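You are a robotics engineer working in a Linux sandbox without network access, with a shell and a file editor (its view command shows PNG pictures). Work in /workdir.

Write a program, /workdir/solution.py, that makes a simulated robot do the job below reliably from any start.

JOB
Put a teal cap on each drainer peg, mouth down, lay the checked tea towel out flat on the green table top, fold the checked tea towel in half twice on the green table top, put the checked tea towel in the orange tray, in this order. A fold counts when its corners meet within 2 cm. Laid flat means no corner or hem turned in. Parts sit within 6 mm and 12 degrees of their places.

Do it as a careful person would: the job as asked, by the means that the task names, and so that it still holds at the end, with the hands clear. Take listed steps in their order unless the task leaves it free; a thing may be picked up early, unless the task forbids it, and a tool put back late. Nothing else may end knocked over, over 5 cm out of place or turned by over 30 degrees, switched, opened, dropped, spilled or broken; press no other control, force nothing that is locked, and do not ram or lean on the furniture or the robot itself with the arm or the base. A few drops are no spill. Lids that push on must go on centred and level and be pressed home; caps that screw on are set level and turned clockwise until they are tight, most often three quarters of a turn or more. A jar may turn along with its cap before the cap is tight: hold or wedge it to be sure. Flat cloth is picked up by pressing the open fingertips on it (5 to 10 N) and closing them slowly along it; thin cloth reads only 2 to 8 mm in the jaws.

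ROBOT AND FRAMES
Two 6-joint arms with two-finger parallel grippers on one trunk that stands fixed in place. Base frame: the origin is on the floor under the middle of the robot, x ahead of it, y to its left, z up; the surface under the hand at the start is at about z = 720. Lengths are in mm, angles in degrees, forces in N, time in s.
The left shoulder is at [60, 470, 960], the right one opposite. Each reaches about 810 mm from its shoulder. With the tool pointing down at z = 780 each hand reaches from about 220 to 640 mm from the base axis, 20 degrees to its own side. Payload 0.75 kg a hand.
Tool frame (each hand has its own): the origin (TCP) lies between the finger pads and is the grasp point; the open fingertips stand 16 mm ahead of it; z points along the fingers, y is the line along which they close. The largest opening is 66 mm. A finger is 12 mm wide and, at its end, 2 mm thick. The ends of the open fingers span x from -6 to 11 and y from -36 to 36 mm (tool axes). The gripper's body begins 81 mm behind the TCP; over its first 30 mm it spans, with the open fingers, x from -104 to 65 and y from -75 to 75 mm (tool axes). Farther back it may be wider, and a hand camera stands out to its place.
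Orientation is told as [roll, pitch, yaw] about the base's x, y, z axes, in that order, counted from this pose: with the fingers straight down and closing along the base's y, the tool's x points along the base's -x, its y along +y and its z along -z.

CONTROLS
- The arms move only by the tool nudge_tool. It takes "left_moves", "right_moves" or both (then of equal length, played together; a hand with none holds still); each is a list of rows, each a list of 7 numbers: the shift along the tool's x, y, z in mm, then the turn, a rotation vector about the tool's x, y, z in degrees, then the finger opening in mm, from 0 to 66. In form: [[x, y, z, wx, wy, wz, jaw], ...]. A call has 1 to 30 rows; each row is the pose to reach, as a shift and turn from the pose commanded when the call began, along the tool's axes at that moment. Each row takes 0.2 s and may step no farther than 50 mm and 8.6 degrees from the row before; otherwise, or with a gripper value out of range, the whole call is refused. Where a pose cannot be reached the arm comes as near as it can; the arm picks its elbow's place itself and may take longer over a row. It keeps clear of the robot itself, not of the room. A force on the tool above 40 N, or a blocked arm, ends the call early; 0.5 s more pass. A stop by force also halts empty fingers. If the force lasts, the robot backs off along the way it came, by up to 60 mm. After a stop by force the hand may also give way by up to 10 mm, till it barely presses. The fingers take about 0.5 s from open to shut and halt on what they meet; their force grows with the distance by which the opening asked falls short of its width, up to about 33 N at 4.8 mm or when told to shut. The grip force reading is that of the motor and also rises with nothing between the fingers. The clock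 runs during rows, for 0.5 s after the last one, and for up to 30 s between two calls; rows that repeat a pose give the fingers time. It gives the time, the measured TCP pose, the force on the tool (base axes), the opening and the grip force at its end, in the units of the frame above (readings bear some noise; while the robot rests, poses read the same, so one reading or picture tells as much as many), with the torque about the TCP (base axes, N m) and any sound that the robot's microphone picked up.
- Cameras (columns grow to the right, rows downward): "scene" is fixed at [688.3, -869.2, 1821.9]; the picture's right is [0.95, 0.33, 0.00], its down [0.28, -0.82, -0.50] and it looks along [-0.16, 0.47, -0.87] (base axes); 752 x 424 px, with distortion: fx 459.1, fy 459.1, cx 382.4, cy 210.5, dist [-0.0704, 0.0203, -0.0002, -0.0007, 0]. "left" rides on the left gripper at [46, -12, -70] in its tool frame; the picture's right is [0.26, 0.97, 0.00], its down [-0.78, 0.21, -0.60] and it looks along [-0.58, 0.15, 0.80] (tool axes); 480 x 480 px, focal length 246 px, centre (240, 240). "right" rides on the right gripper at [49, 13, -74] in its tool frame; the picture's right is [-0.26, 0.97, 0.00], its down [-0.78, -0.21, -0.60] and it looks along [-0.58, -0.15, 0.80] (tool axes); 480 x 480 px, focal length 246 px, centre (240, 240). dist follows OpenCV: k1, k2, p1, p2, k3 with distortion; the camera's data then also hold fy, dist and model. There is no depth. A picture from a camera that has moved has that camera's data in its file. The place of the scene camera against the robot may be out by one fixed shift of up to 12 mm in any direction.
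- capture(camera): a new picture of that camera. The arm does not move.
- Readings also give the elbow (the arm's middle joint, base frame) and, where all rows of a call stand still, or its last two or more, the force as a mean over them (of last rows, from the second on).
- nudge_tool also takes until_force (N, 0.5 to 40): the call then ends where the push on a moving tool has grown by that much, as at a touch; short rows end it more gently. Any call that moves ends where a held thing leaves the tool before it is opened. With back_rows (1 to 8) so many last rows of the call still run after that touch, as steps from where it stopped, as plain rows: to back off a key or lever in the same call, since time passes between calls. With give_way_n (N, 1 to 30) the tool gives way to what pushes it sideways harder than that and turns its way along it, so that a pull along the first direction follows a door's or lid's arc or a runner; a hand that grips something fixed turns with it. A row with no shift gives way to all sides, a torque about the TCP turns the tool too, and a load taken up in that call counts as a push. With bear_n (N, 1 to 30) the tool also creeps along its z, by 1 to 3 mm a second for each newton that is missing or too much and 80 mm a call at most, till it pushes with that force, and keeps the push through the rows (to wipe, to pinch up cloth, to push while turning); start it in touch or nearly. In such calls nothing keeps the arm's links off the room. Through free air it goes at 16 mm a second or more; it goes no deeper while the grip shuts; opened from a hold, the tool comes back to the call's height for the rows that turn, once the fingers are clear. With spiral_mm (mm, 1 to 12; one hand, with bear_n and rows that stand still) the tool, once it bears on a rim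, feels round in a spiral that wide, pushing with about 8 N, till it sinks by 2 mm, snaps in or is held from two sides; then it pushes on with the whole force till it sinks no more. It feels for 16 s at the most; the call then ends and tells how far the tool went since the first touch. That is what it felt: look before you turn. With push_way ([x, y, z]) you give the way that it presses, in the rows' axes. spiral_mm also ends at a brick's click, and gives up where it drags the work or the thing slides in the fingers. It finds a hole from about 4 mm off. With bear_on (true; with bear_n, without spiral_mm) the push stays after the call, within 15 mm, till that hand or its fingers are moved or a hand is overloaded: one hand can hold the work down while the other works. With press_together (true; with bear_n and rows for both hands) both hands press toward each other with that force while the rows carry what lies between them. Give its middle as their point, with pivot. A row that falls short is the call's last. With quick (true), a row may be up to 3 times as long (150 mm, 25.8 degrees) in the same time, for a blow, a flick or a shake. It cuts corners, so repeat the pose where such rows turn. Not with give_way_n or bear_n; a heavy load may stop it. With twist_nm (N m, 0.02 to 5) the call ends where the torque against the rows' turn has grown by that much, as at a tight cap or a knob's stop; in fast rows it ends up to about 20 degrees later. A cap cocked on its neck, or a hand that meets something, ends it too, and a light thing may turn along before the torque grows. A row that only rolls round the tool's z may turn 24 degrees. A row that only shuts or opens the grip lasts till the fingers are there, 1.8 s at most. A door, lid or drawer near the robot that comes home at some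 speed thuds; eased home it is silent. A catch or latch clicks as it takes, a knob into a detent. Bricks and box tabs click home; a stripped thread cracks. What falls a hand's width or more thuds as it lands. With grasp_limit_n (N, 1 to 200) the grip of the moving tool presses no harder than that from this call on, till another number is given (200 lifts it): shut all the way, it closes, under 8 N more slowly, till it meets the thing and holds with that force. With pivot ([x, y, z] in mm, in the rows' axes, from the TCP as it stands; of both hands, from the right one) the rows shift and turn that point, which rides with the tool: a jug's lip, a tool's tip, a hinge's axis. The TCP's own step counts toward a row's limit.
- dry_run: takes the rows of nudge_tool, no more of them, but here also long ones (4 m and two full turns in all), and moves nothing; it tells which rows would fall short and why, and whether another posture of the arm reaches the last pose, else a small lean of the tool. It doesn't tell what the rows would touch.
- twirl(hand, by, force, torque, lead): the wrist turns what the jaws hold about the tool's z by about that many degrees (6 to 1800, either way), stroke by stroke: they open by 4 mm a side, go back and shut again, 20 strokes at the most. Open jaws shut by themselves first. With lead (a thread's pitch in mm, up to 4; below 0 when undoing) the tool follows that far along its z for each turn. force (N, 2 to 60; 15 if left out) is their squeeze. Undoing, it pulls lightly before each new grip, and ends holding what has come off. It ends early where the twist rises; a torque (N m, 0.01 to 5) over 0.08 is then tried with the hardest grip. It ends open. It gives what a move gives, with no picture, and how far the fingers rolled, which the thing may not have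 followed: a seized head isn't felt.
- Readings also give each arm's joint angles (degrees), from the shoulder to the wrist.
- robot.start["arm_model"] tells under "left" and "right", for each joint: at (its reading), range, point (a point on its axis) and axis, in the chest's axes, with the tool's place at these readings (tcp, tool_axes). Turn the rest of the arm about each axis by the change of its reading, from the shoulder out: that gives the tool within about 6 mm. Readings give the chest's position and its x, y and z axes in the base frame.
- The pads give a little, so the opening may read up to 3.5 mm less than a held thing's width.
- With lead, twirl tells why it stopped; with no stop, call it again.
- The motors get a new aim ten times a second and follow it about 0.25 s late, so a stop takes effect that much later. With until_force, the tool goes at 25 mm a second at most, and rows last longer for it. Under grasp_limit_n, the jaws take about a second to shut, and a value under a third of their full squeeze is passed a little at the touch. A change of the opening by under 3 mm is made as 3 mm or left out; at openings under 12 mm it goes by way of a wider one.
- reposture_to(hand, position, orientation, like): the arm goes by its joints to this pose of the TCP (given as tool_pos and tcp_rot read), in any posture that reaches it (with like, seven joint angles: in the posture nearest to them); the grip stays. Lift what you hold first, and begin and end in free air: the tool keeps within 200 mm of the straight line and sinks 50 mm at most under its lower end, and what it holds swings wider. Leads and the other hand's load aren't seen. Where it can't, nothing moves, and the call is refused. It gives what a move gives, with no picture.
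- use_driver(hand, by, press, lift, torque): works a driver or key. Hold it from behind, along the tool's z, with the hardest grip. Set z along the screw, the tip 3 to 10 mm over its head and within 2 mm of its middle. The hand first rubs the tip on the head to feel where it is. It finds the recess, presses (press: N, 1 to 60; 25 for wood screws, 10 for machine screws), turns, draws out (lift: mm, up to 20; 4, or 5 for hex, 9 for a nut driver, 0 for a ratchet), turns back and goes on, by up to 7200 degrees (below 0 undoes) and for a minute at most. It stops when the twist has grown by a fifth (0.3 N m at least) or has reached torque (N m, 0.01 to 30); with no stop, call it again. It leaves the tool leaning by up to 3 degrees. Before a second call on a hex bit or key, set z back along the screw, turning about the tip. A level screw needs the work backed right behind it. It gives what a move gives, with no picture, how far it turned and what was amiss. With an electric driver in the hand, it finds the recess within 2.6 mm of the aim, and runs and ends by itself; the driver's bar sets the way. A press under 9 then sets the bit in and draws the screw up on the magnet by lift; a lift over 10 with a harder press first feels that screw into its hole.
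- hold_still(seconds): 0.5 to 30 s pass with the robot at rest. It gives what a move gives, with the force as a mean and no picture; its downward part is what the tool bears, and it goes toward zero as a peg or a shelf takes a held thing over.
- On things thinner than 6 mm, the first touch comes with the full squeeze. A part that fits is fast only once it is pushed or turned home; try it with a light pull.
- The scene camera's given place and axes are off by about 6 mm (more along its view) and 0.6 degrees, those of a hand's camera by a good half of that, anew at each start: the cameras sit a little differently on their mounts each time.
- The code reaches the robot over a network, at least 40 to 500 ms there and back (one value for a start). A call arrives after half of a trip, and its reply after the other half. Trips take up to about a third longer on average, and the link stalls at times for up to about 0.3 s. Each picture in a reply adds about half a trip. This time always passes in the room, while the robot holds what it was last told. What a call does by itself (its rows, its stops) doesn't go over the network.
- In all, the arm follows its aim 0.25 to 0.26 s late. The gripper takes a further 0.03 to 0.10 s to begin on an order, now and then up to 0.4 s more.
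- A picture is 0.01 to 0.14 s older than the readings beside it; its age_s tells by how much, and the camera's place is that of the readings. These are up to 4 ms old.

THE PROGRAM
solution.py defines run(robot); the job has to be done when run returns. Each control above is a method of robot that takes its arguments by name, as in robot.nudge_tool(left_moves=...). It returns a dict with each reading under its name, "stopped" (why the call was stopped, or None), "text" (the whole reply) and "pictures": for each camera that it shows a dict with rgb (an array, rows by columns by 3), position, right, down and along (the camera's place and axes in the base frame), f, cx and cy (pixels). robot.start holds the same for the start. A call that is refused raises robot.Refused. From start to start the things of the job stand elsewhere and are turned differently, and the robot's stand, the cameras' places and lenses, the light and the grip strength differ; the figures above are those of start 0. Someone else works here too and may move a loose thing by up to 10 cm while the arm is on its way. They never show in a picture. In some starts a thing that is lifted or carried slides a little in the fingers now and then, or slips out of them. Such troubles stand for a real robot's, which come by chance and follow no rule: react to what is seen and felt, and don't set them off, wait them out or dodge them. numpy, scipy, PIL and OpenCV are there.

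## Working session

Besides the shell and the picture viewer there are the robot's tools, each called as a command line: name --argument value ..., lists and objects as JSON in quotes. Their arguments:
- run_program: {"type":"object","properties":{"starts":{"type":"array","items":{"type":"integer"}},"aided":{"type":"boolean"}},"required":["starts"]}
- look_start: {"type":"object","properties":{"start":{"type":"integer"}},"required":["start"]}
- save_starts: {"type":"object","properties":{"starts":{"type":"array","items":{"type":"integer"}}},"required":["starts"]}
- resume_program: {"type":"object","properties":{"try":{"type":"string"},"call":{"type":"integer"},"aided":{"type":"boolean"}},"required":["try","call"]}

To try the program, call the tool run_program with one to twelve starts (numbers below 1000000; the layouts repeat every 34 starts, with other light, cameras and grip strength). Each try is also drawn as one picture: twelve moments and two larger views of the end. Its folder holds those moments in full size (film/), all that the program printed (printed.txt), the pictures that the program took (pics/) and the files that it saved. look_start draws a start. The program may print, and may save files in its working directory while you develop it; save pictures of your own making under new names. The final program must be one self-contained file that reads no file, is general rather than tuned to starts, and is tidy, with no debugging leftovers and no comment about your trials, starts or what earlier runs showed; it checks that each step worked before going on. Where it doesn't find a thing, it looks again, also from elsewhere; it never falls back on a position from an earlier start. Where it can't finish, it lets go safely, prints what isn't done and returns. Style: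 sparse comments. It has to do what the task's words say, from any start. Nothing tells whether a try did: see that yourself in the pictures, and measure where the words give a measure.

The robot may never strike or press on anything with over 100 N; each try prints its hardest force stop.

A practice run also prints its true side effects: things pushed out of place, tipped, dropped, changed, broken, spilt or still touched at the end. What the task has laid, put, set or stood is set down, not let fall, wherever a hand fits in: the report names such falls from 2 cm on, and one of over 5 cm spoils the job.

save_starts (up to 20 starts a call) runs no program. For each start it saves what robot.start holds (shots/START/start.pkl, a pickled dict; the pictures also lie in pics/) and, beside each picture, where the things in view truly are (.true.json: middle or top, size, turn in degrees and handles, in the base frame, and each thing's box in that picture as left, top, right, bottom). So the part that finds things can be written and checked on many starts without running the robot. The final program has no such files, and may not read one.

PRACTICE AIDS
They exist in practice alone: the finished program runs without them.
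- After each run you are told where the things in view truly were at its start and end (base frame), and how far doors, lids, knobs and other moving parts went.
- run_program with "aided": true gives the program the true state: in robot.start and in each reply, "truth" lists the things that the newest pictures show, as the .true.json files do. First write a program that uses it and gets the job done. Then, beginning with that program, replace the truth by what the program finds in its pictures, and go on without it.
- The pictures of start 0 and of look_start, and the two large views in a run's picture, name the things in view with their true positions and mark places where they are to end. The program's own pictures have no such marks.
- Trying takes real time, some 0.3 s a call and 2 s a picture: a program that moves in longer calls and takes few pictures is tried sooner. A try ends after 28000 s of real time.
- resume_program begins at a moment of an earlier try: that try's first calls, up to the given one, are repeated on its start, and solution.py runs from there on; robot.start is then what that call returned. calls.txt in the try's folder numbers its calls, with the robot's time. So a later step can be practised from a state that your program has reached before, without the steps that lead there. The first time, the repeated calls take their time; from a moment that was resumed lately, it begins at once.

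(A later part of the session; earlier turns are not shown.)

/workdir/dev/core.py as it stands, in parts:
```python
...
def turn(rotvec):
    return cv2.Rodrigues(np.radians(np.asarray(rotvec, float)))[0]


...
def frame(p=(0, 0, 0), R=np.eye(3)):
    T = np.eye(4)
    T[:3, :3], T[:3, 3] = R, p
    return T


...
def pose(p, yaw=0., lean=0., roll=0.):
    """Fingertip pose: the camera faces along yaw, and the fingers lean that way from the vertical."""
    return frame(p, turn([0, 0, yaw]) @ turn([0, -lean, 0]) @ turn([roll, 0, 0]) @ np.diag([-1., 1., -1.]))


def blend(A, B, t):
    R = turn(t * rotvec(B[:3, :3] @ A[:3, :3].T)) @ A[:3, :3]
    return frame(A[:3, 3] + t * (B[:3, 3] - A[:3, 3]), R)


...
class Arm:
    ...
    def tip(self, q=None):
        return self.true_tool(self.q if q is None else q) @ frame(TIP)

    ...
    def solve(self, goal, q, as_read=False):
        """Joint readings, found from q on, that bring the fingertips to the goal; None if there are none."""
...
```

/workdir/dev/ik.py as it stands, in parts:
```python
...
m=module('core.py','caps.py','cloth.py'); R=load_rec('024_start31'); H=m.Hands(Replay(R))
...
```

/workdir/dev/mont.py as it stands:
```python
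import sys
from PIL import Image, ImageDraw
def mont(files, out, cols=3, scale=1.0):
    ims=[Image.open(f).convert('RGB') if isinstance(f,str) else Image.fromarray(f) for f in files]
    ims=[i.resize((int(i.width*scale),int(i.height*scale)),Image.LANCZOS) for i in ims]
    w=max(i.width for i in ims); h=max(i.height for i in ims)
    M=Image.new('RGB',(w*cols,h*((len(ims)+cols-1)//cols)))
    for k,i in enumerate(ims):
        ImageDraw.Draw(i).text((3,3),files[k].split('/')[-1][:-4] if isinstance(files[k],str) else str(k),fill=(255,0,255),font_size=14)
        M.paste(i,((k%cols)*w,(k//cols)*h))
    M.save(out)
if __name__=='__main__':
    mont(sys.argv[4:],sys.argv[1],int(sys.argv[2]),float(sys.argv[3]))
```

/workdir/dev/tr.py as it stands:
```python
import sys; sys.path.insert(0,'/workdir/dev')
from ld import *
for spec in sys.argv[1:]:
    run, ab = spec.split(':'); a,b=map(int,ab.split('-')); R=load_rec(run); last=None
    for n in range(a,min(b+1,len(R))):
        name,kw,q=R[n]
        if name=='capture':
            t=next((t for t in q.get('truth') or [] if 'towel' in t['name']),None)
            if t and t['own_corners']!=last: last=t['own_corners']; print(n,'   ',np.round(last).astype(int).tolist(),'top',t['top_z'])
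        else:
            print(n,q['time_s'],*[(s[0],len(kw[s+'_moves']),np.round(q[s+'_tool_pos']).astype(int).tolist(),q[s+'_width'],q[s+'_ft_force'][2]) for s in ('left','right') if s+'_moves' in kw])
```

View /workdir/v/m.png

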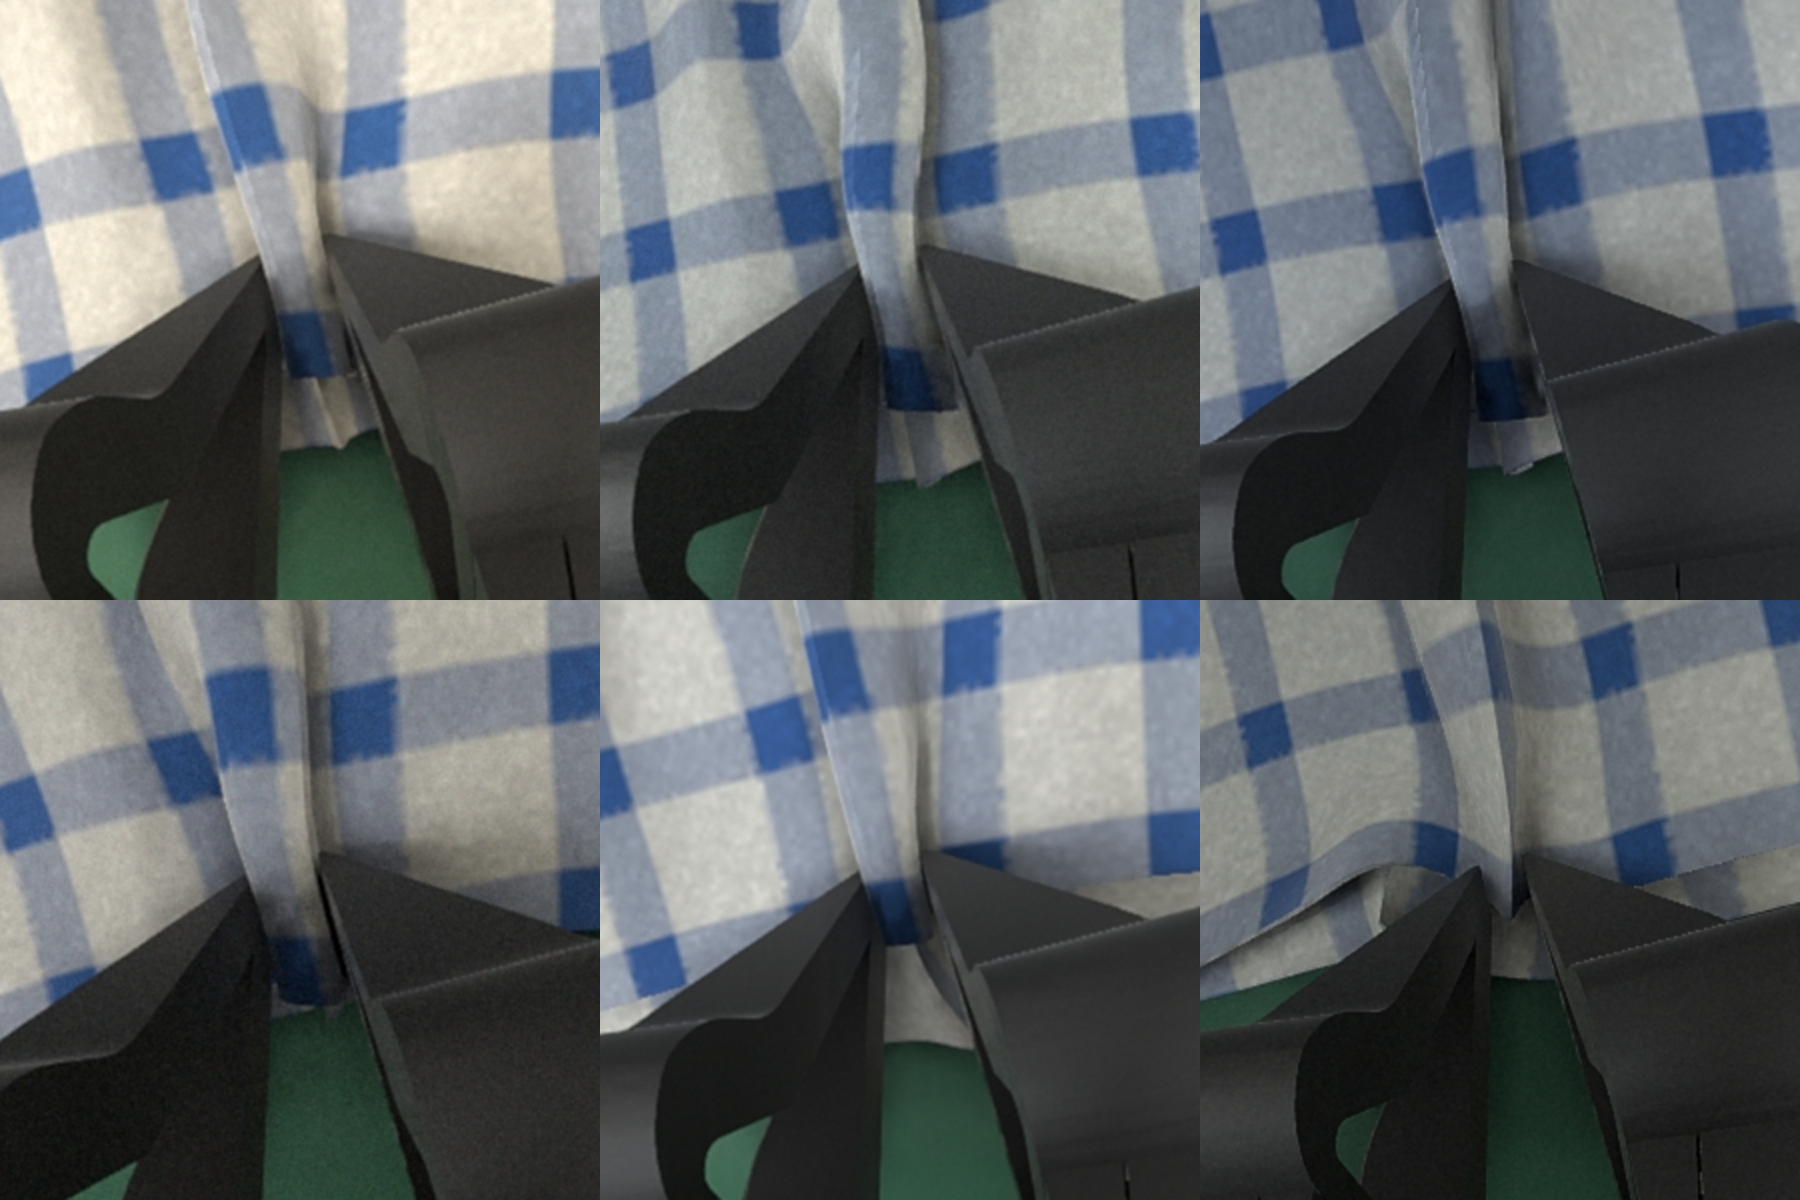

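```bash
cd /workdir; for d in runs/022_* runs/024_* runs/025_* runs/026_* runs/027_*; do echo -n "$(basename $d): "; grep -h -A3 " pinch \[" $d/log.txt | grep "pinch\|strip" | head -2 | sed 's/.*pinch //; s/.*gaps//; s/, /,/g' | tr '\n' ' ' | cut -c1-150; echo; done; ls runs/025_* runs/026_* | head -40
```

```text
022_start13: [(2.1,[1,2,2,14]),(1.8,[1,-2,2,11])] [(10.1,[1,1,1,21])] 

022_start19: 
022_start22: [(2.2,[0,0,-1,11]),(4.0,[1,-1,1,12])] [(6.1,[2,-2,0,21])] 

022_start26: [(2.4,[0,0,1,12]),(3.3,[2,-1,2,13])] [(3.1,[2,0,1,26])] 

022_start31: 
022_start4: [(2.0,[0,0,0,11]),(2.2,[2,0,3,20])] [(5.3,[1,-3,3,26])] 

022_start6: [(2.3,[2,1,1,8]),(2.0,[1,0,1,4])] [(3.9,[1,0,0,18])] 

022_start9: [(3.8,[1,2,1,12]),(3.8,[3,-1,1,10])] [(5.0,[0,-1,0,18])] 

024_start19: [(2.1,[3,-2,2,9]),(2.3,[2,1,1,10])] 

024_start2: 
024_start31: [(3.2,[1,1,2,17]),(2.7,[-1,-1,-1,8])] [(6.8,[3,-3,3,16]),(4.9,[1,-2,1,16])] 

024_start4: [(1.8,[3,-1,3,16]),(2.2,[1,1,1,9])] [(2.8,[3,-1,5,19]),(3.6,[2,1,3,18])] 

025_start31: 
026_start31: [(3.0,[0,0,1,26]),(2.4,[-3,0,0,21])] 

027_start1: [(2.2,[1,0,0,5]),(2.5,[1,0,1,5])]  [-2,-8] [-1,30] len 461 

027_start10: [(2.1,[1,-1,0,4]),(2.2,[0,0,1,8])]  [-1,-6] [0,29] len 462 

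027_start11: [(4.0,[0,0,1,10]),(2.9,[3,1,1,10])]  [-11,-2] [-12,-1] len 461 

027_start15: [(3.8,[-1,-1,0,12]),(3.8,[0,-1,1,14])]  [-11,-1] [-13,1] len 461 

027_start2: [(2.8,[0,-1,1,11]),(2.8,[3,3,3,12])]  [-23,15] [-24,-1] len 461 

027_start20: [(2.4,[-1,2,-1,14]),(3.6,[1,1,1,12])]  [-14,-4] [-12,-13] len 462 

027_start27: [(2.8,[2,-1,0,7]),(3.0,[1,1,0,11])]  [-9,0] [-9,7] len 461 

027_start3: [(1.9,[1,-1,1,6]),(2.2,[2,1,1,13])]  [0,-9] [0,31] len 461 

027_start5: [(2.1,[2,-1,2,11]),(2.2,[-1,3,0,3])]  [-11,-1] [-12,8] len 461 

027_start6: [(2.3,[2,-1,1,11]),(2.3,[1,-1,1,12])]  [-10,-1] [-31,5] len 441 

027_start7: [(2.1,[1,0,0,2]),(2.4,[2,2,3,7])]  [-7,-2] [-8,19] len 461 

027_start8: [(2.3,[0,0,0,8]),(3.8,[2,2,3,13])]  [-9,-3] [-7,9] len 463 

runs/025_start31:
c032.jpg
c053.jpg
calls.txt
film
film.png
log.txt
pics
printed.txt
rec.pkl
solution.py
strip.jpg

runs/026_start31:
c032.jpg
c058.jpg
calls.txt
film
film.png
log.txt
pics
printed.txt
rec.pkl
solution.py
strip.jpg
```

```bash
cd /workdir; for d in runs/018_* runs/021_* runs/022_* runs/024_start4 runs/024_start31 runs/025_* runs/026_*; do echo "== $(basename $d)"; grep -h "gaps\|open\|pinch" $d/log.txt | tail -5 | sed 's/, /,/g' | cut -c1-170; done 2>/dev/null | head -70
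```

```text
== 018_start12
   gaps [-4.0,11.0,0.0] [-5.0,13.0,-2.0]
   gaps [[-3.5,12.0,-1.8],[-4.5,-4.0,0.2],[7.5,-8.0,-1.8],[0.5,0.0,3.2]]
   gaps [[1.2,7.2,-1.0],[3.2,-5.8,0.0],[-3.8,6.2,-2.0],[-0.8,-7.8,3.0]]
== 021_start1
177 inspect area 1216 [[165,168,673],[573,13,722],[690,307,721],[254,462,721]] open 1.00 top 725 pairs [311,316,439,463,545,551]
189 inspect area 1208 [[165,168,673],[573,13,722],[690,307,721],[254,462,721]] open 1.00 top 725 pairs [311,316,439,463,545,551]
202 inspect area 1312 [[165,168,673],[573,13,722],[690,307,721],[254,462,721]] open 1.00 top 725 pairs [311,316,439,463,545,551]
213 inspect area 1211 [[165,168,673],[573,13,722],[690,307,721],[254,462,721]] open 1.00 top 725 pairs [311,316,439,463,545,551]
225 inspect area 1228 [[165,168,673],[573,13,722],[690,307,721],[254,462,721]] open 1.00 top 725 pairs [311,316,439,463,545,551]
== 021_start12
232 inspect area 605 [[466,252,721],[471,-131,721],[476,-140,722],[471,235,722]] open 0.43 top 774 pairs [18,10,383,375,392,366]
243 pinch [(4.6,[1.8,-1.2,0.9])]
252 inspect area 548 [[463,242,721],[465,-108,721],[469,-118,722],[469,224,722]] open 0.39 top 775 pairs [19,11,350,342,360,332]
261 pinch [(2.9,[1.2,1.0,1.0])]
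 in run | SPY.append(Spy(robot)); real_run(SPY[0]); log('END',SPY[0].t,truth_line('towel')) | File "solution.py",line 1206,in run | towel.fold_across() | File "solution.p
== 021_start20
169 inspect area 1360 [[213,72,721],[671,133,722],[641,448,721],[183,387,718]] open 1.00 top 723 pairs [316,316,462,462,570,550]
184 inspect area 1370 [[213,72,721],[671,133,722],[641,448,721],[183,387,718]] open 1.00 top 723 pairs [316,316,462,462,570,550]
196 inspect area 1374 [[213,72,721],[671,133,722],[641,448,721],[183,387,718]] open 1.00 top 723 pairs [316,316,462,462,570,550]
208 inspect area 1370 [[213,72,721],[671,133,722],[641,448,721],[183,387,718]] open 1.00 top 723 pairs [316,316,462,462,570,550]
219 inspect area 1379 [[213,72,721],[671,133,722],[641,448,721],[183,387,718]] open 1.00 top 723 pairs [316,316,462,462,570,550]
== 021_start3
239 inspect area 499 [[447,311,721],[451,-80,721],[455,-91,722],[458,283,723]] open 0.41 top 772 pairs [30,12,391,374,402,363]
248 pinch [(6.7,[3.9,3.2,0.2])]
257 inspect area 464 [[445,300,721],[446,-72,721],[448,-84,721],[454,271,723]] open 0.40 top 767 pairs [30,12,372,355,384,343]
270 pinch [(4.8,[1.4,0.9,0.3])]
 in run | SPY.append(Spy(robot)); real_run(SPY[0]); log('END',SPY[0].t,truth_line('towel')) | File "solution.py",line 1206,in run | towel.fold_across() | File "solution.p
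== 022_start13
168 inspect area 760 [[476,288,721],[476,-173,721],[481,-186,721],[483,275,723]] open 0.54 top 736 pairs [15,14,461,461,474,448]
176 pinch [(10.1,[1,1,1,21])]
180 drape [9.4] 30 [[471,266,721],[479,-150,721],[490,-149,722],[478,243,722]] open 0.45 top 789 pairs [24,11,416,392,415,393]
188 inspect area 410 [[291,215,721],[369,179,721],[477,207,721],[402,223,721]] open 0.30 top 753 pairs [111,112,86,77,186,55]
201 pinch [(2.4,[-1,1,2,10])]
== 022_start19
151 inspect area 1511 [[252,48,721],[714,34,722],[735,350,721],[273,364,721]] open 1.00 top 723 pairs [317,317,462,462,570,551]
164 inspect area 1464 [[265,-7,721],[727,-1,722],[724,316,721],[282,309,721]] open 1.00 top 737 pairs [316,317,462,442,561,542]
177 inspect area 1459 [[268,-13,721],[730,-2,722],[722,315,721],[283,304,721]] open 1.00 top 738 pairs [317,317,462,439,560,542]
== 022_start22
202 inspect area 754 [[468,288,721],[474,-174,721],[482,-185,725],[473,277,723]] open 0.53 top 736 pairs [12,14,462,462,473,451]
211 pinch [(6.1,[2,-2,0,21])]
215 drape [2.5] 35 [[460,248,721],[466,-142,721],[474,-150,724],[465,235,723]] open 0.43 top 813 pairs [14,12,390,385,398,377]
231 inspect area 334 [[331,232,721],[373,216,725],[394,213,721],[334,221,724]] open 0.26 top 776 pairs [12,22,45,61,66,39]
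243 pinch [(4.3,[1,2,2,6])]
== 022_start26
206 inspect area 686 [[473,334,721],[467,-128,721],[472,-138,722],[477,324,723]] open 0.52 top 737 pairs [11,11,462,462,472,452]
215 pinch [(3.1,[2,0,1,26])]
219 drape [3.1] 32 [[476,299,721],[466,-95,721],[471,-104,722],[480,284,723]] open 0.44 top 791 pairs [16,10,394,388,403,379]
227 inspect area 294 [[436,227,721],[424,214,723],[436,211,721],[387,217,727]] open 0.26 top 754 pairs [50,13,18,50,16,37]
236 pinch [(7.7,[1,3,1,12])]
== 022_start31
146 inspect area 1513 [[193,12,721],[649,-62,722],[684,253,721],[275,317,721]] open 0.99 top 753 pairs [316,317,462,414,547,532]
159 inspect area 1426 [[191,-16,721],[648,-84,722],[671,232,721],[279,288,721]] open 0.96 top 756 pairs [316,317,462,396,540,524]
173 inspect area 1297 [[259,274,721],[294,-182,722],[592,-77,721],[574,238,721]] open 0.88 top 744 pairs [317,316,457,316,484,505]
186 inspect area 906 [[561,209,723],[171,75,689],[300,-199,721],[616,127,721]] open 0.69 top 752 pairs [99,305,414,454,484,449]
ach | self.hands.follow({s: [shifted(T,80 * UP),shifted(T,28 * UP)] for s,T in goals.items()},| jaws={s: opening for s in goals}) | File "<string>",line 19,in new_follow 
== 022_start4
247 inspect area 749 [[465,330,721],[464,-129,721],[471,-137,722],[468,325,723]] open 0.53 top 737 pairs [6,11,459,462,467,454]
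261 pinch [(5.3,[1,-3,3,26])]
265 drape [2.2] 26 [[462,297,721],[466,-97,721],[473,-103,723],[465,286,723]] open 0.43 top 794 pairs [12,9,394,389,400,383]
273 inspect area 359 [[408,229,721],[399,183,721],[439,170,730],[377,220,723]] open 0.26 top 761 pairs [32,43,47,80,67,43]
285 pinch [(3.8,[1,1,1,7])]
== 022_start6
202 inspect area 671 [[468,287,721],[474,-175,721],[479,-186,722],[475,277,723]] open 0.53 top 737 pairs [12,12,462,463,473,452]
214 pinch [(3.9,[1,0,0,18])]
218 drape [2.3] 24 [[468,281,721],[469,-163,721],[483,-150,721],[478,254,723]] open 0.46 top 784 pairs [29,19,444,404,431,417]
226 inspect area 287 [[344,295,721],[345,195,721],[401,225,721],[374,236,728]] open 0.26 top 757 pairs [67,64,100,30,90,51]
238 pinch [(9.0,[1,4,1,10])]
== 022_start9
194 inspect area 757 [[468,339,721],[466,-123,721],[474,-135,722],[474,327,723]] open 0.54 top 736 pairs [14,14,462,462,474,450]
```

```bash
cd /workdir; for s in 13 22 26 4 6 9; do ls runs/022_start$s/c*.jpg | tail -1; done | xargs python3 dev/mont.py v/m.png 3 0.9; ls runs/022_start26/film
```

```text
00_0s.png
01_33s.png
02_60s.png
03_96s.png
04_139s.png
05_197s.png
06_226s.png
07_276s.png
08_334s.png
09_389s.png
10_421s.png
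11_471s.png
```

View /workdir/v/m.png

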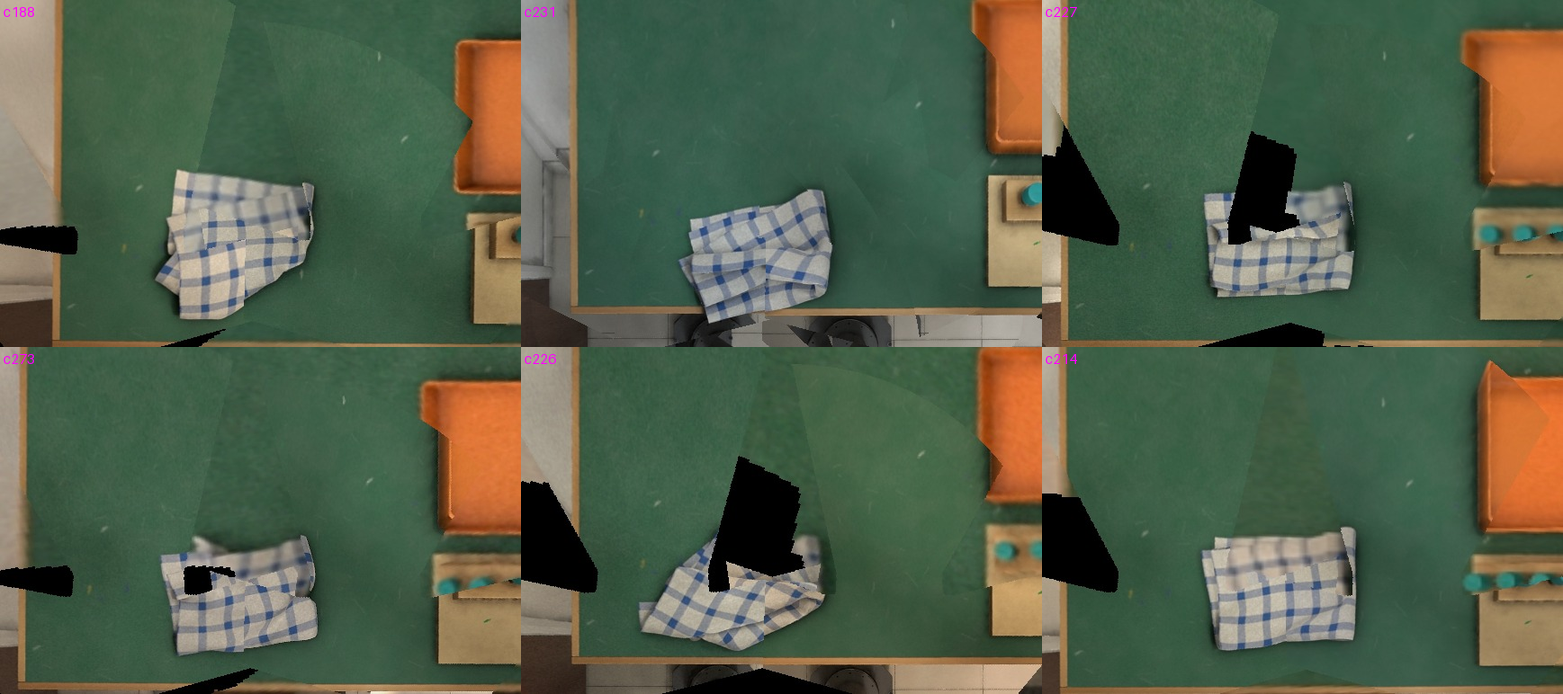

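```bash
cd /workdir; for d in runs/024_start4 runs/024_start31 runs/025_* runs/026_* runs/027_start{1,6,7,8}; do echo "== $(basename $d)"; grep -h "gaps\|open\|pinch\|closed" $d/log.txt | tail -7 | sed 's/, /,/g' | cut -c1-150 | uniq; done 2>/dev/null; python3 dev/mont.py v/m.png 1 1 runs/025_start31/strip.jpg runs/026_start31/strip.jpg
```

```text
== 024_start4
53 inspect area 1487 [[551,-110,721],[566,352,722],[251,374,721],[235,-86,721]] open 1.00 top 723 pairs [317,316,462,460,569,549]
61 pinch [(1.8,[3,-1,3,16]),(2.2,[1,1,1,9])]
62 drape [1.8,2.2] [[391,-98,760],[440,333,783],[411,369,765],[390,-92,760]] open 0.14 top 917 pairs [6,50,434,462,467,429]
71 inspect area 749 [[521,-137,722],[511,309,724],[515,333,721],[519,-128,721]] open 0.52 top 737 pairs [9,25,446,461,470,437]
84 inspect area 749 [[255,-137,722],[679,14,724],[700,16,721],[264,-133,721]] open 0.52 top 736 pairs [10,21,450,461,471,440]
94 pinch [(2.8,[3,-1,5,19]),(3.6,[2,1,3,18])]
95 drape [2.6,3.6] [[455,-55,750],[491,-39,776],[483,-39,750],[456,-50,753]] open 0.08 top 986 pairs [6,27,47,29,32,43]
== 024_start31
64 pinch [(3.2,[1,1,2,17]),(2.7,[-1,-1,-1,8])]
65 drape [2.4,2.7] [[403,-116,764],[424,344,763],[421,356,762],[400,-104,762]] open 0.12 top 919 pairs [13,12,460,460,472,449]
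74 inspect area 753 [[521,-137,721],[511,325,723],[508,337,721],[522,-125,721]] open 0.53 top 736 pairs [12,13,462,462,474,450]
87 inspect area 923 [[251,-139,721],[686,10,723],[697,16,721],[263,-136,721]] open 0.52 top 736 pairs [12,13,460,460,472,447]
99 inspect area 754 [[251,-139,721],[686,10,723],[697,16,721],[263,-136,721]] open 0.52 top 736 pairs [12,13,460,460,472,447]
110 pinch [(6.8,[3,-3,3,16]),(4.9,[1,-2,1,16])]
111 drape [2.7,4.3] [[470,-54,749],[474,-43,776],[469,-38,750],[472,-46,752]] open 0.06 top 986 pairs [9,27,29,9,16,24]
== 025_start31
32 inspect area 741 [[251,-139,721],[686,10,723],[697,16,721],[263,-136,721]] open 0.52 top 736 pairs [12,13,460,460,472,447]
closed in 7.8 [(3.0,[-1,-4,1],np.float64(15.86)),(3.2,[-3,2,0],np.float64(17.78))] {'left': [3,-2,2,15],'right': [1,2,2,20]}
    [[273,-132,722],[662,5,723],[680,17,721],[283,-128,721]] open 0.47 top 743 pairs [11,22,412,423,433,402]
44 drape [2.4,3.2] [[472,-54,748],[485,-47,773],[483,-38,748],[476,-46,750]] open 0.07 top 988 pairs [9,27,29,11,19,25]
53 inspect area 387 [[545,-93,721],[539,-75,727],[554,-75,725],[548,-82,723]] open 0.27 top 748 pairs [12,15,20,9,21,12]
END 222.1 [[545,-93,721],[539,-75,727],[554,-75,725],[548,-82,723]] open 0.27 top 748 pairs [12,15,20,9,21,12]
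== 026_start31
32 inspect area 742 [[251,-139,721],[686,10,723],[697,16,721],[263,-136,721]] open 0.52 top 736 pairs [12,13,460,460,472,447]
45 pinch [(3.0,[0,0,1,26]),(2.4,[-3,0,0,21])]
closed in 14.8 [(3.0,[-1,-1,1],np.float64(26.11)),(2.4,[-3,-1,-1],np.float64(20.42))] {'left': [0,0,1,26],'right': [-3,0,0,21]}
    [[274,-122,722],[661,52,722],[677,72,721],[281,-118,721]] open 0.48 top 740 pairs [8,26,424,439,447,416]
49 drape [2.7,2.4] [[457,-38,752],[481,-6,761],[472,39,724],[422,10,737]] open 0.10 top 987 pairs [61,59,41,59,83,66]
58 inspect area 425 [[537,-67,721],[553,-24,723],[584,35,721],[553,40,723]] open 0.30 top 752 pairs [108,67,46,31,112,64]
END 226.1 [[537,-67,721],[553,-24,723],[584,35,721],[553,40,723]] open 0.30 top 752 pairs [108,67,46,31,112,64]
== 027_start1
    shut strip [477,-38,2] 17 top 19 gaps [-4,-6] [-9,21] len 419
    hang at [590,-73,52] [[-7,9,-10],[32,6,12],[-13,-9,2],[-11,-5,-4]] open 0.07 top 274 max 48
119 inspect at [545,-75,2] [[-12,3,0],[9,18,2],[14,-15,0],[-12,-5,0]] open 0.28 top 32 max 33
128 pinch [(8.1,[1,1,1,11])]
    lifted at [363,-26,23] [[-27,-38,9],[5,-11,34],[11,-2,-22],[10,52,-22]] open 0.10 top 273 max 102
    hang at [550,-132,25] [[-18,8,8],[-10,-21,39],[-18,-8,-24],[44,20,-24]] open 0.11 top 281 max 93
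END 291.5 at [547,-220,23] [[-35,-14,-17],[-31,-54,-15],[-41,26,26],[108,41,7]] open 0.27 top 54 max 170
== 027_start6
    shut strip [522,-91,2] 14 top 25 gaps [-10,-3] [-20,-1] len 402
    hang at [606,-84,53] [[-4,-2,-8],[5,-8,23],[0,0,-9],[-1,10,-7]] open 0.07 top 272 max 36
113 inspect at [546,-95,2] [[-3,1,-2],[-8,-10,4],[9,-11,0],[3,20,-2]] open 0.28 top 30 max 32
122 pinch [(7.8,[0,0,1,12])]
    lifted at [344,-49,45] [[-20,-8,-2],[15,-1,11],[11,2,-11],[-6,8,1]] open 0.06 top 273 max 38
    hang at [606,-184,50] [[-6,4,-4],[2,-10,10],[5,2,-10],[-1,4,2]] open 0.07 top 288 max 24
END 262.5 at [578,-334,6] [[-22,34,0],[21,-48,2],[2,14,0],[-2,0,0]] open 0.24 top 46 max 93
== 027_start7
    shut strip [467,-33,2] 14 top 20 gaps [-3,-2] [-15,11] len 413
    hang at [613,-71,49] [[-14,-5,-6],[15,6,17],[11,8,-7],[-12,-10,-4]] open 0.08 top 272 max 39
115 inspect at [558,-74,3] [[-8,-8,-2],[-8,6,5],[10,6,0],[6,-4,-2]] open 0.28 top 26 max 24
125 pinch [(10.5,[1,1,2,10])]
    lifted at [368,-53,44] [[10,4,-42],[0,3,32],[-3,4,8],[-7,-11,2]] open 0.08 top 260 max 75
    hang at [536,-201,79] [[7,17,-52],[3,-9,35],[4,-5,11],[-15,-4,5]] open 0.08 top 302 max 91
END 269.4 at [508,-268,11] [[26,64,15],[6,-60,-6],[-8,-10,-6],[-24,6,-4]] open 0.26 top 55 max 127
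== 027_start8
    shut strip [486,-26,2] 21 top 28 gaps [-14,0] [-11,7] len 417
    hang at [604,-82,43] [[-8,-14,-2],[12,6,10],[4,20,-21],[-6,-12,13]] open 0.07 top 271 max 47
104 inspect at [550,-83,3] [[-15,-15,-2],[-2,3,5],[25,18,-2],[-8,-5,0]] open 0.29 top 31 max 52
113 pinch [(4.6,[0,0,2,16])]
    lifted at [375,-70,50] [[-6,-19,8],[6,7,12],[4,22,-26],[-3,-11,6]] open 0.07 top 272 max 54
    hang at [544,-148,52] [[-21,4,6],[8,-9,13],[22,8,-23],[-9,-3,5]] open 0.07 top 284 max 52
END 272.1 at [514,-288,5] [[-20,-4,0],[11,-24,0],[19,36,0],[-11,-8,0]] open 0.24 top 46 max 60
```

View /workdir/v/m.png

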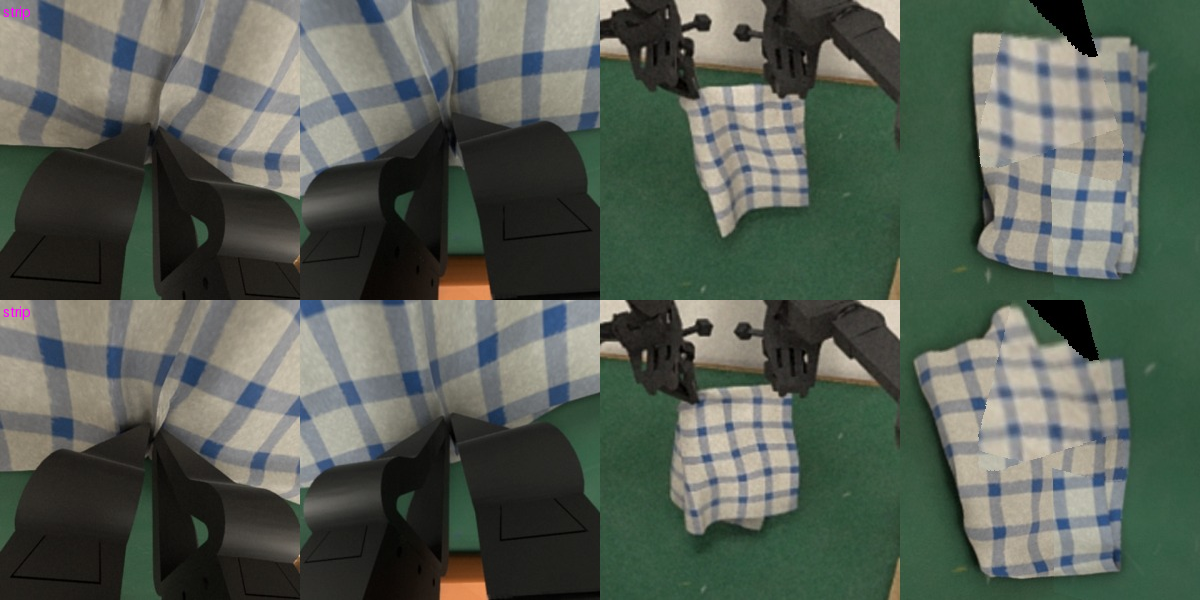

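```bash
cd /workdir
cat dev/ik.py; cat dev/fake.py; python3 - <<'E'
import pickle,numpy as np
r=pickle.load(open('/workdir/runs/027_start8/rec.pkl','rb'))[2]
print(r['arm_model']['left'])
E
```

```text
from ld import *
np.set_printoptions(precision=0, suppress=True, linewidth=200)
m=module('core.py','caps.py','cloth.py'); R=load_rec('024_start31'); H=m.Hands(Replay(R))
def test(side,T,q0=None):
    a=H[side]; lim=a.limits.copy(); a.limits=np.array([[-999,999]]*6)
    q=a.solve(m.pose([400,100 if side=='left' else -100,850]),a.rest); T0=a.tip(q)
    for t in np.linspace(0,1,25):
        q=a.solve(m.blend(T0,T,t),q)
        if q is None: break
    a.limits=lim; return q
if __name__=='__main__':
  for side,k in (('left',1),('right',-1)):
    a=H[side]
    for p,yaw,lean in (([600,58*k,975],90*k,-15),([580,58*k,930],90*k,-15),([510,58*k,890],90*k,-15),([538,40*k,722],90*k,-15),([508,57*k,722],90*k,-5),([458,57*k,722],90*k,-5),([600,58*k,975],-90*k,30)):
        T=a.eased(m.pose(p,yaw,lean)); print(side,p,yaw,lean,'tilt',np.degrees(np.arccos(-T[2,2])).round(),test(side,T))
# offline smoke test: replay try up to call N, then ideal kinematics with stale pictures.  usage: fake.py TRY N
import sys, os, runpy, numpy as np
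base, N = sys.argv[1], int(sys.argv[2])
d = '/tmp/fake_start' + base.split('start')[-1]; os.makedirs(d, exist_ok=True); os.chdir(d)
os.system('rm -f *')
G = runpy.run_path('/workdir/solution.py')
R = G['load_rec']('/workdir/runs/%s/rec.pkl' % base)
class Fake:
    Refused = RuntimeError
    def __init__(s):
        s.old = R[:N + 1]; s.start = R[0][2]
        s.arms = {k: G['Arm'](k, s.start) for k in G['SIDES']}
        s.last = dict([r[2] for r in s.old if 'left_width' in r[2]][-1])
        for a in s.arms.values(): a.read(s.last)
    def capture(s, camera):
        return [r[2] for r in s.old if r[1].get('camera') == camera][-1]
    def hold_still(s, **k): return s.last
    def nudge_tool(s, **k):
        for side, a in s.arms.items():
            if side + '_moves' in k:
                T0 = a.chain(a.q)[0]; prev = np.zeros(6); assert len(k[side + '_moves']) <= 30
                for r in k[side + '_moves']:
                    assert np.linalg.norm(np.array(r[:3]) - prev[:3]) <= 50 and 0 <= r[6] <= 66, r
                    assert np.linalg.norm(G['rotvec'](G['turn'](prev[3:6]).T @ G['turn'](r[3:6]))) <= 8.6, r
                    prev = np.array(r[:6]); a.q = a.solve(T0 @ G['nudged'](r), a.q, True)
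                s.last[side + '_joint angles'] = np.insert(a.q, 2, 0); s.last[side + '_tool_pos'] = a.chain(a.q)[0][:3, 3]; s.last[side + '_width'] = max(r[6], 2.3)
        s.last['stopped'] = None; s.last['text'] = ''
        return dict(s.last)
G['run'](Fake())
os.system('cut -c1-520 log.txt | tail -%s' % (sys.argv[3] if len(sys.argv) > 3 else 8))
{'at': [65.18, 42.18, 0.0, 48.83, 0.04, 90.42, 64.78], 'range': [[-175.0, 175.0], [-104.0, 70.0], [0.0, 0.0], [2.0, 178.0], [-175.0, 175.0], [-105.0, 126.0], [-175.0, 175.0]], 'point': [[60.0, 470.0, -48.1], [60.0, 470.0, 0.0], [60.0, 470.0, 0.0], [163.1, 247.1, 182.3], [247.0, 65.6, 178.8], [289.0, -25.1, 177.0], [287.8, -22.8, 72.3]], 'axis': [[0.0, 0.0, -1.0], [0.9076, 0.4198, 0.0], [0.0, 0.0, 0.0], [0.9076, 0.4198, 0.0], [-0.4197, 0.9075, 0.0178], [0.9076, 0.4198, -0.0007], [0.0112, -0.0225, 0.9997]], 'slides': [False, False, False, False, False, False, False], 'tcp': [286.8, -20.6, -22.7], 'tool_axes': [[-0.9999, 0.0061, 0.0105], [0.0063, 0.9997, 0.0224], [-0.0104, 0.0225, -0.9997]]}
```

```bash
cd /workdir/dev; cat > ik2.py <<'E'
from ik import *
def face(side, p, flip, slope, cam=1, yaw=0):
    k = 1 if side == 'left' else -1
    # start from fingers down, closing along y; camera on +x side if cam=1
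    w = np.array([np.cos(np.radians(flip)), 0, -np.sin(np.radians(flip))]); z = np.array([0, -k, 0.])
    x = cam * w; R = np.c_[x, np.cross(z, x), z]
    R = m.turn(R[:, 1] * cam * -yaw) @ R
    R = m.turn([k * slope, 0, 0]) @ R
    return m.frame(p, R)
if __name__ == '__main__':
  for cam in (1, -1):
    for side, k in (('left', 1), ('right', -1)):
        a = H[side]; a.limits = np.array([[-999, 999]] * 6); y = 35 + 60 * k
        q = a.solve(m.pose([400, 100 * k, 850]), a.rest); print(side, 'cam', cam)
        for p, flip, slope in (([310, y, 780], 0, 0 + 80), ([310, y, 722], 0, 45), ([310, y, 800], 20, 20), ([310, y, 870], 60, 0), ([310, y, 940], 90, 0), ([400, y, 880], 130, 0), ([480, y, 810], 165, 15), ([540, y, 735], 180, 45)):
            T0 = a.tip(q); T = face(side, p, flip, slope, cam)
            for t in np.linspace(0, 1, 25):
                q2 = a.solve(m.blend(T0, T, t), q)
                if q2 is None: print('fail'); break
                q = q2
            print('  ', p, flip, slope, T[:3, 2].round(1) * 10, q)
E
python3 ik2.py
```

```text
left cam 1
   [310, 95, 780] 0 80 [  0.  -2. -10.] [  54.   29.  104.    9.   40. -133.]
   [310, 95, 722] 0 45 [ 0. -7. -7.] [  42.   38.  122.  112.   35. -245.]
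   [310, 95, 800] 20 20 [ 0. -9. -3.] [  35.   37.  129.  120.   62. -237.]
   [310, 95, 870] 60 0 [  0. -10.   0.] [  33.   37.  130.  122.   83. -199.]
   [310, 95, 940] 90 0 [  0. -10.   0.] [  33.   22.  133.  120.   77. -158.]
   [400, 95, 880] 130 0 [  0. -10.   0.] [  25.   41.  112.  112.   79. -115.]
   [480, 95, 810] 165 15 [  0. -10.  -3.] [ 22.  51.  91.  98.  65. -66.]
   [540, 95, 735] 180 45 [ 0. -7. -7.] [ 25.  59.  66.  58.  49. -13.]
right cam 1
   [310, -25, 780] 0 80 [  0.   2. -10.] [  59.   37.   87.    7.   47. -126.]
   [310, -25, 722] 0 45 [ 0.  7. -7.] [  50.   42.  111.  110.   29. -233.]
   [310, -25, 800] 20 20 [ 0.  9. -3.] [  45.   39.  119.  126.   56. -232.]
   [310, -25, 870] 60 0 [ 0. 10.  0.] [  43.   39.  121.  131.   77. -195.]
   [310, -25, 940] 90 0 [ 0. 10.  0.] [  43.   26.  123.  128.   70. -157.]
   [400, -25, 880] 130 0 [ 0. 10.  0.] [  34.   44.  104.  119.   73. -112.]
   [480, -25, 810] 165 15 [ 0. 10. -3.] [ 29.  55.  82. 101.  59. -61.]
   [540, -25, 735] 180 45 [ 0.  7. -7.] [31. 66. 51. 53. 50. -0.]
left cam -1
   [310, 95, 780] 0 80 [  0.  -2. -10.] [ 53.  29. 103.   9.  41.  46.]
   [310, 95, 722] 0 45 [ 0. -7. -7.] [ 41.  39. 121. 110.  35. -63.]
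   [310, 95, 800] 20 20 [ 0. -9. -3.] [ 34.  37. 128. 118.  62. -56.]
   [310, 95, 870] 60 0 [  0. -10.   0.] [ 32.  38. 129. 122.  83. -19.]
   [310, 95, 940] 90 0 [  0. -10.   0.] [ 33.  24. 132. 120.  78.  20.]
   [400, 95, 880] 130 0 [  0. -10.   0.] [ 25.  41. 113. 113.  79.  64.]
   [480, 95, 810] 165 15 [  0. -10.  -3.] [ 22.  50.  93.  98.  65. 113.]
   [540, 95, 735] 180 45 [ 0. -7. -7.] [ 25.  58.  69.  59.  48. 165.]
right cam -1
   [310, -25, 780] 0 80 [  0.   2. -10.] [58. 38. 86.  7. 48. 54.]
   [310, -25, 722] 0 45 [ 0.  7. -7.] [ 49.  43. 110. 107.  29. -51.]
   [310, -25, 800] 20 20 [ 0.  9. -3.] [ 44.  40. 118. 125.  56. -51.]
   [310, -25, 870] 60 0 [ 0. 10.  0.] [ 42.  41. 120. 131.  77. -15.]
   [310, -25, 940] 90 0 [ 0. 10.  0.] [ 43.  28. 123. 129.  71.  22.]
   [400, -25, 880] 130 0 [ 0. 10.  0.] [ 34.  44. 104. 120.  73.  67.]
   [480, -25, 810] 165 15 [ 0. 10. -3.] [ 30.  54.  84. 102.  59. 118.]
   [540, -25, 735] 180 45 [ 0.  7. -7.] [ 32.  65.  54.  54.  48. 178.]
```

```bash
cd /workdir; for s in 2 6 20 7; do echo == $s; grep -n "pinch\|!!\|strip" runs/027_start$s/log.txt | head -4 | cut -c1-220; ls runs/027_start$s/c*.jpg | tr '\n' ' '; done; python3 dev/tr.py 027_start2:45-66 2>&1 | cut -c1-200 | head -30
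```

```text
== 2
6:62 pinch [(2.8, [0, -1, 1, 11]), (2.8, [3, 3, 3, 12])]
8:71 inspect strip [505, 125, 2] 89 top 15 gaps [-23, 15] [-24, -1] len 461
9:84 inspect strip [469, -30, 2] 16 top 16 gaps [-23, 15] [-24, -2] len 459
10:96 inspect strip [469, -30, 2] 16 top 16 gaps [-23, 15] [-24, -2] len 459
runs/027_start2/c024.jpg runs/027_start2/c037.jpg runs/027_start2/c050.jpg runs/027_start2/c054.jpg runs/027_start2/c071.jpg runs/027_start2/c084.jpg runs/027_start2/c096.jpg runs/027_start2/c114.jpg == 6
5:55 pinch [(2.3, [2, -1, 1, 11]), (2.3, [1, -1, 1, 12])]
7:64 inspect strip [564, 74, 2] 90 top 27 gaps [-10, -1] [-31, 5] len 441
8:77 inspect strip [518, -89, 2] 15 top 26 gaps [-10, -1] [-29, 6] len 440
9:89 inspect strip [518, -89, 2] 15 top 26 gaps [-10, -1] [-29, 6] len 440
runs/027_start6/c024.jpg runs/027_start6/c041.jpg runs/027_start6/c045.jpg runs/027_start6/c064.jpg runs/027_start6/c077.jpg runs/027_start6/c089.jpg runs/027_start6/c113.jpg == 20
5:50 pinch [(2.4, [-1, 2, -1, 14]), (3.6, [1, 1, 1, 12])]
7:59 inspect strip [511, 128, 1] 90 top 17 gaps [-14, -4] [-12, -13] len 462
8:72 inspect strip [472, -36, 1] 15 top 17 gaps [-14, -3] [-15, -13] len 461
9:84 inspect strip [472, -36, 1] 15 top 17 gaps [-14, -3] [-15, -13] len 461
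runs/027_start20/c024.jpg runs/027_start20/c038.jpg runs/027_start20/c042.jpg runs/027_start20/c059.jpg runs/027_start20/c072.jpg runs/027_start20/c084.jpg runs/027_start20/c104.jpg == 7
6:   !! 67 nudge_tool ['stopped in row 8 (right hand): the held thing left the tool; the commanded pose is now the measured one']
7:69 pinch [(2.1, [1, 0, 0, 2]), (2.4, [2, 2, 3, 7])]
9:78 inspect strip [507, 132, 2] 91 top 24 gaps [-7, -2] [-8, 19] len 461
10:91 inspect strip [470, -34, 2] 16 top 22 gaps [-8, -1] [-7, 19] len 461
runs/027_start7/c024.jpg runs/027_start7/c040.jpg runs/027_start7/c054.jpg runs/027_start7/c058.jpg runs/027_start7/c078.jpg runs/027_start7/c091.jpg runs/027_start7/c115.jpg 45 77.3 ('l', 1, [310, 305, 738], 0.0, 1.0) ('r', 1, [503, -43, 740], 0.0, 8.0)
46 79.1 ('l', 6, [308, 306, 808], 0.0, -5.0) ('r', 6, [502, -45, 801], 0.0, -3.5)
47 81.5 ('l', 9, [349, 264, 916], 66.0, -0.8) ('r', 9, [353, -58, 910], 66.0, -0.8)
48     [[567, -114, 721], [563, 348, 722], [247, 360, 721], [253, -100, 721]] top 725.0
51 85.9 ('l', 2, [351, 266, 917], 66.0, -1.4) ('r', 2, [352, -59, 913], 66.0, -1.6)
55 93.1 ('l', 18, [416, 328, 768], 43.8, 3.3) ('r', 18, [408, -78, 770], 44.0, 2.6)
59 96.2 ('l', 5, [416, 329, 750], 43.8, 2.9) ('r', 5, [408, -78, 746], 44.0, 2.6)
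60 97.2 ('l', 2, [415, 329, 749], 43.8, 2.6)
61 99.4 ('l', 8, [415, 328, 738], 43.8, 10.7) ('r', 8, [410, -76, 738], 44.0, 12.5)
62 107.7 ('l', 10, [418, 327, 738], 2.8, 9.5) ('r', 10, [411, -75, 738], 2.8, 12.6)
63 111.2 ('l', 14, [411, 327, 923], 2.8, -5.2) ('r', 14, [405, -76, 917], 2.8, -5.4)
64 113.8 ('l', 10, [567, 327, 926], 2.8, -2.5) ('r', 10, [564, -79, 929], 2.8, -1.1)
65 118.5 ('l', 20, [371, 340, 750], 2.8, 1.7) ('r', 20, [364, -73, 753], 2.8, 3.8)
66 120.9 ('l', 9, [346, 343, 756], 44.4, -5.6) ('r', 9, [336, -79, 751], 44.4, -6.8)
```

```bash
cd /workdir; python3 - <<'E'
import cv2,numpy as np
fs=['027_start2/c071','027_start6/c064','027_start20/c059','027_start7/c078','027_start15/c0*','024_start4/c071']
import glob
ims=[]
for f in fs:
    g=sorted(glob.glob('/workdir/runs/%s.jpg'%f))
    im=cv2.imread(g[-3] if len(g)>3 else g[0]); ims.append(cv2.resize(im[70:260,60:480],None,fx=1.5,fy=1.5,interpolation=cv2.INTER_CUBIC))
cv2.imwrite('v/m.png',np.vstack([np.hstack(ims[i:i+2]) for i in (0,2,4)]))
E
```

```text
(no output)
```

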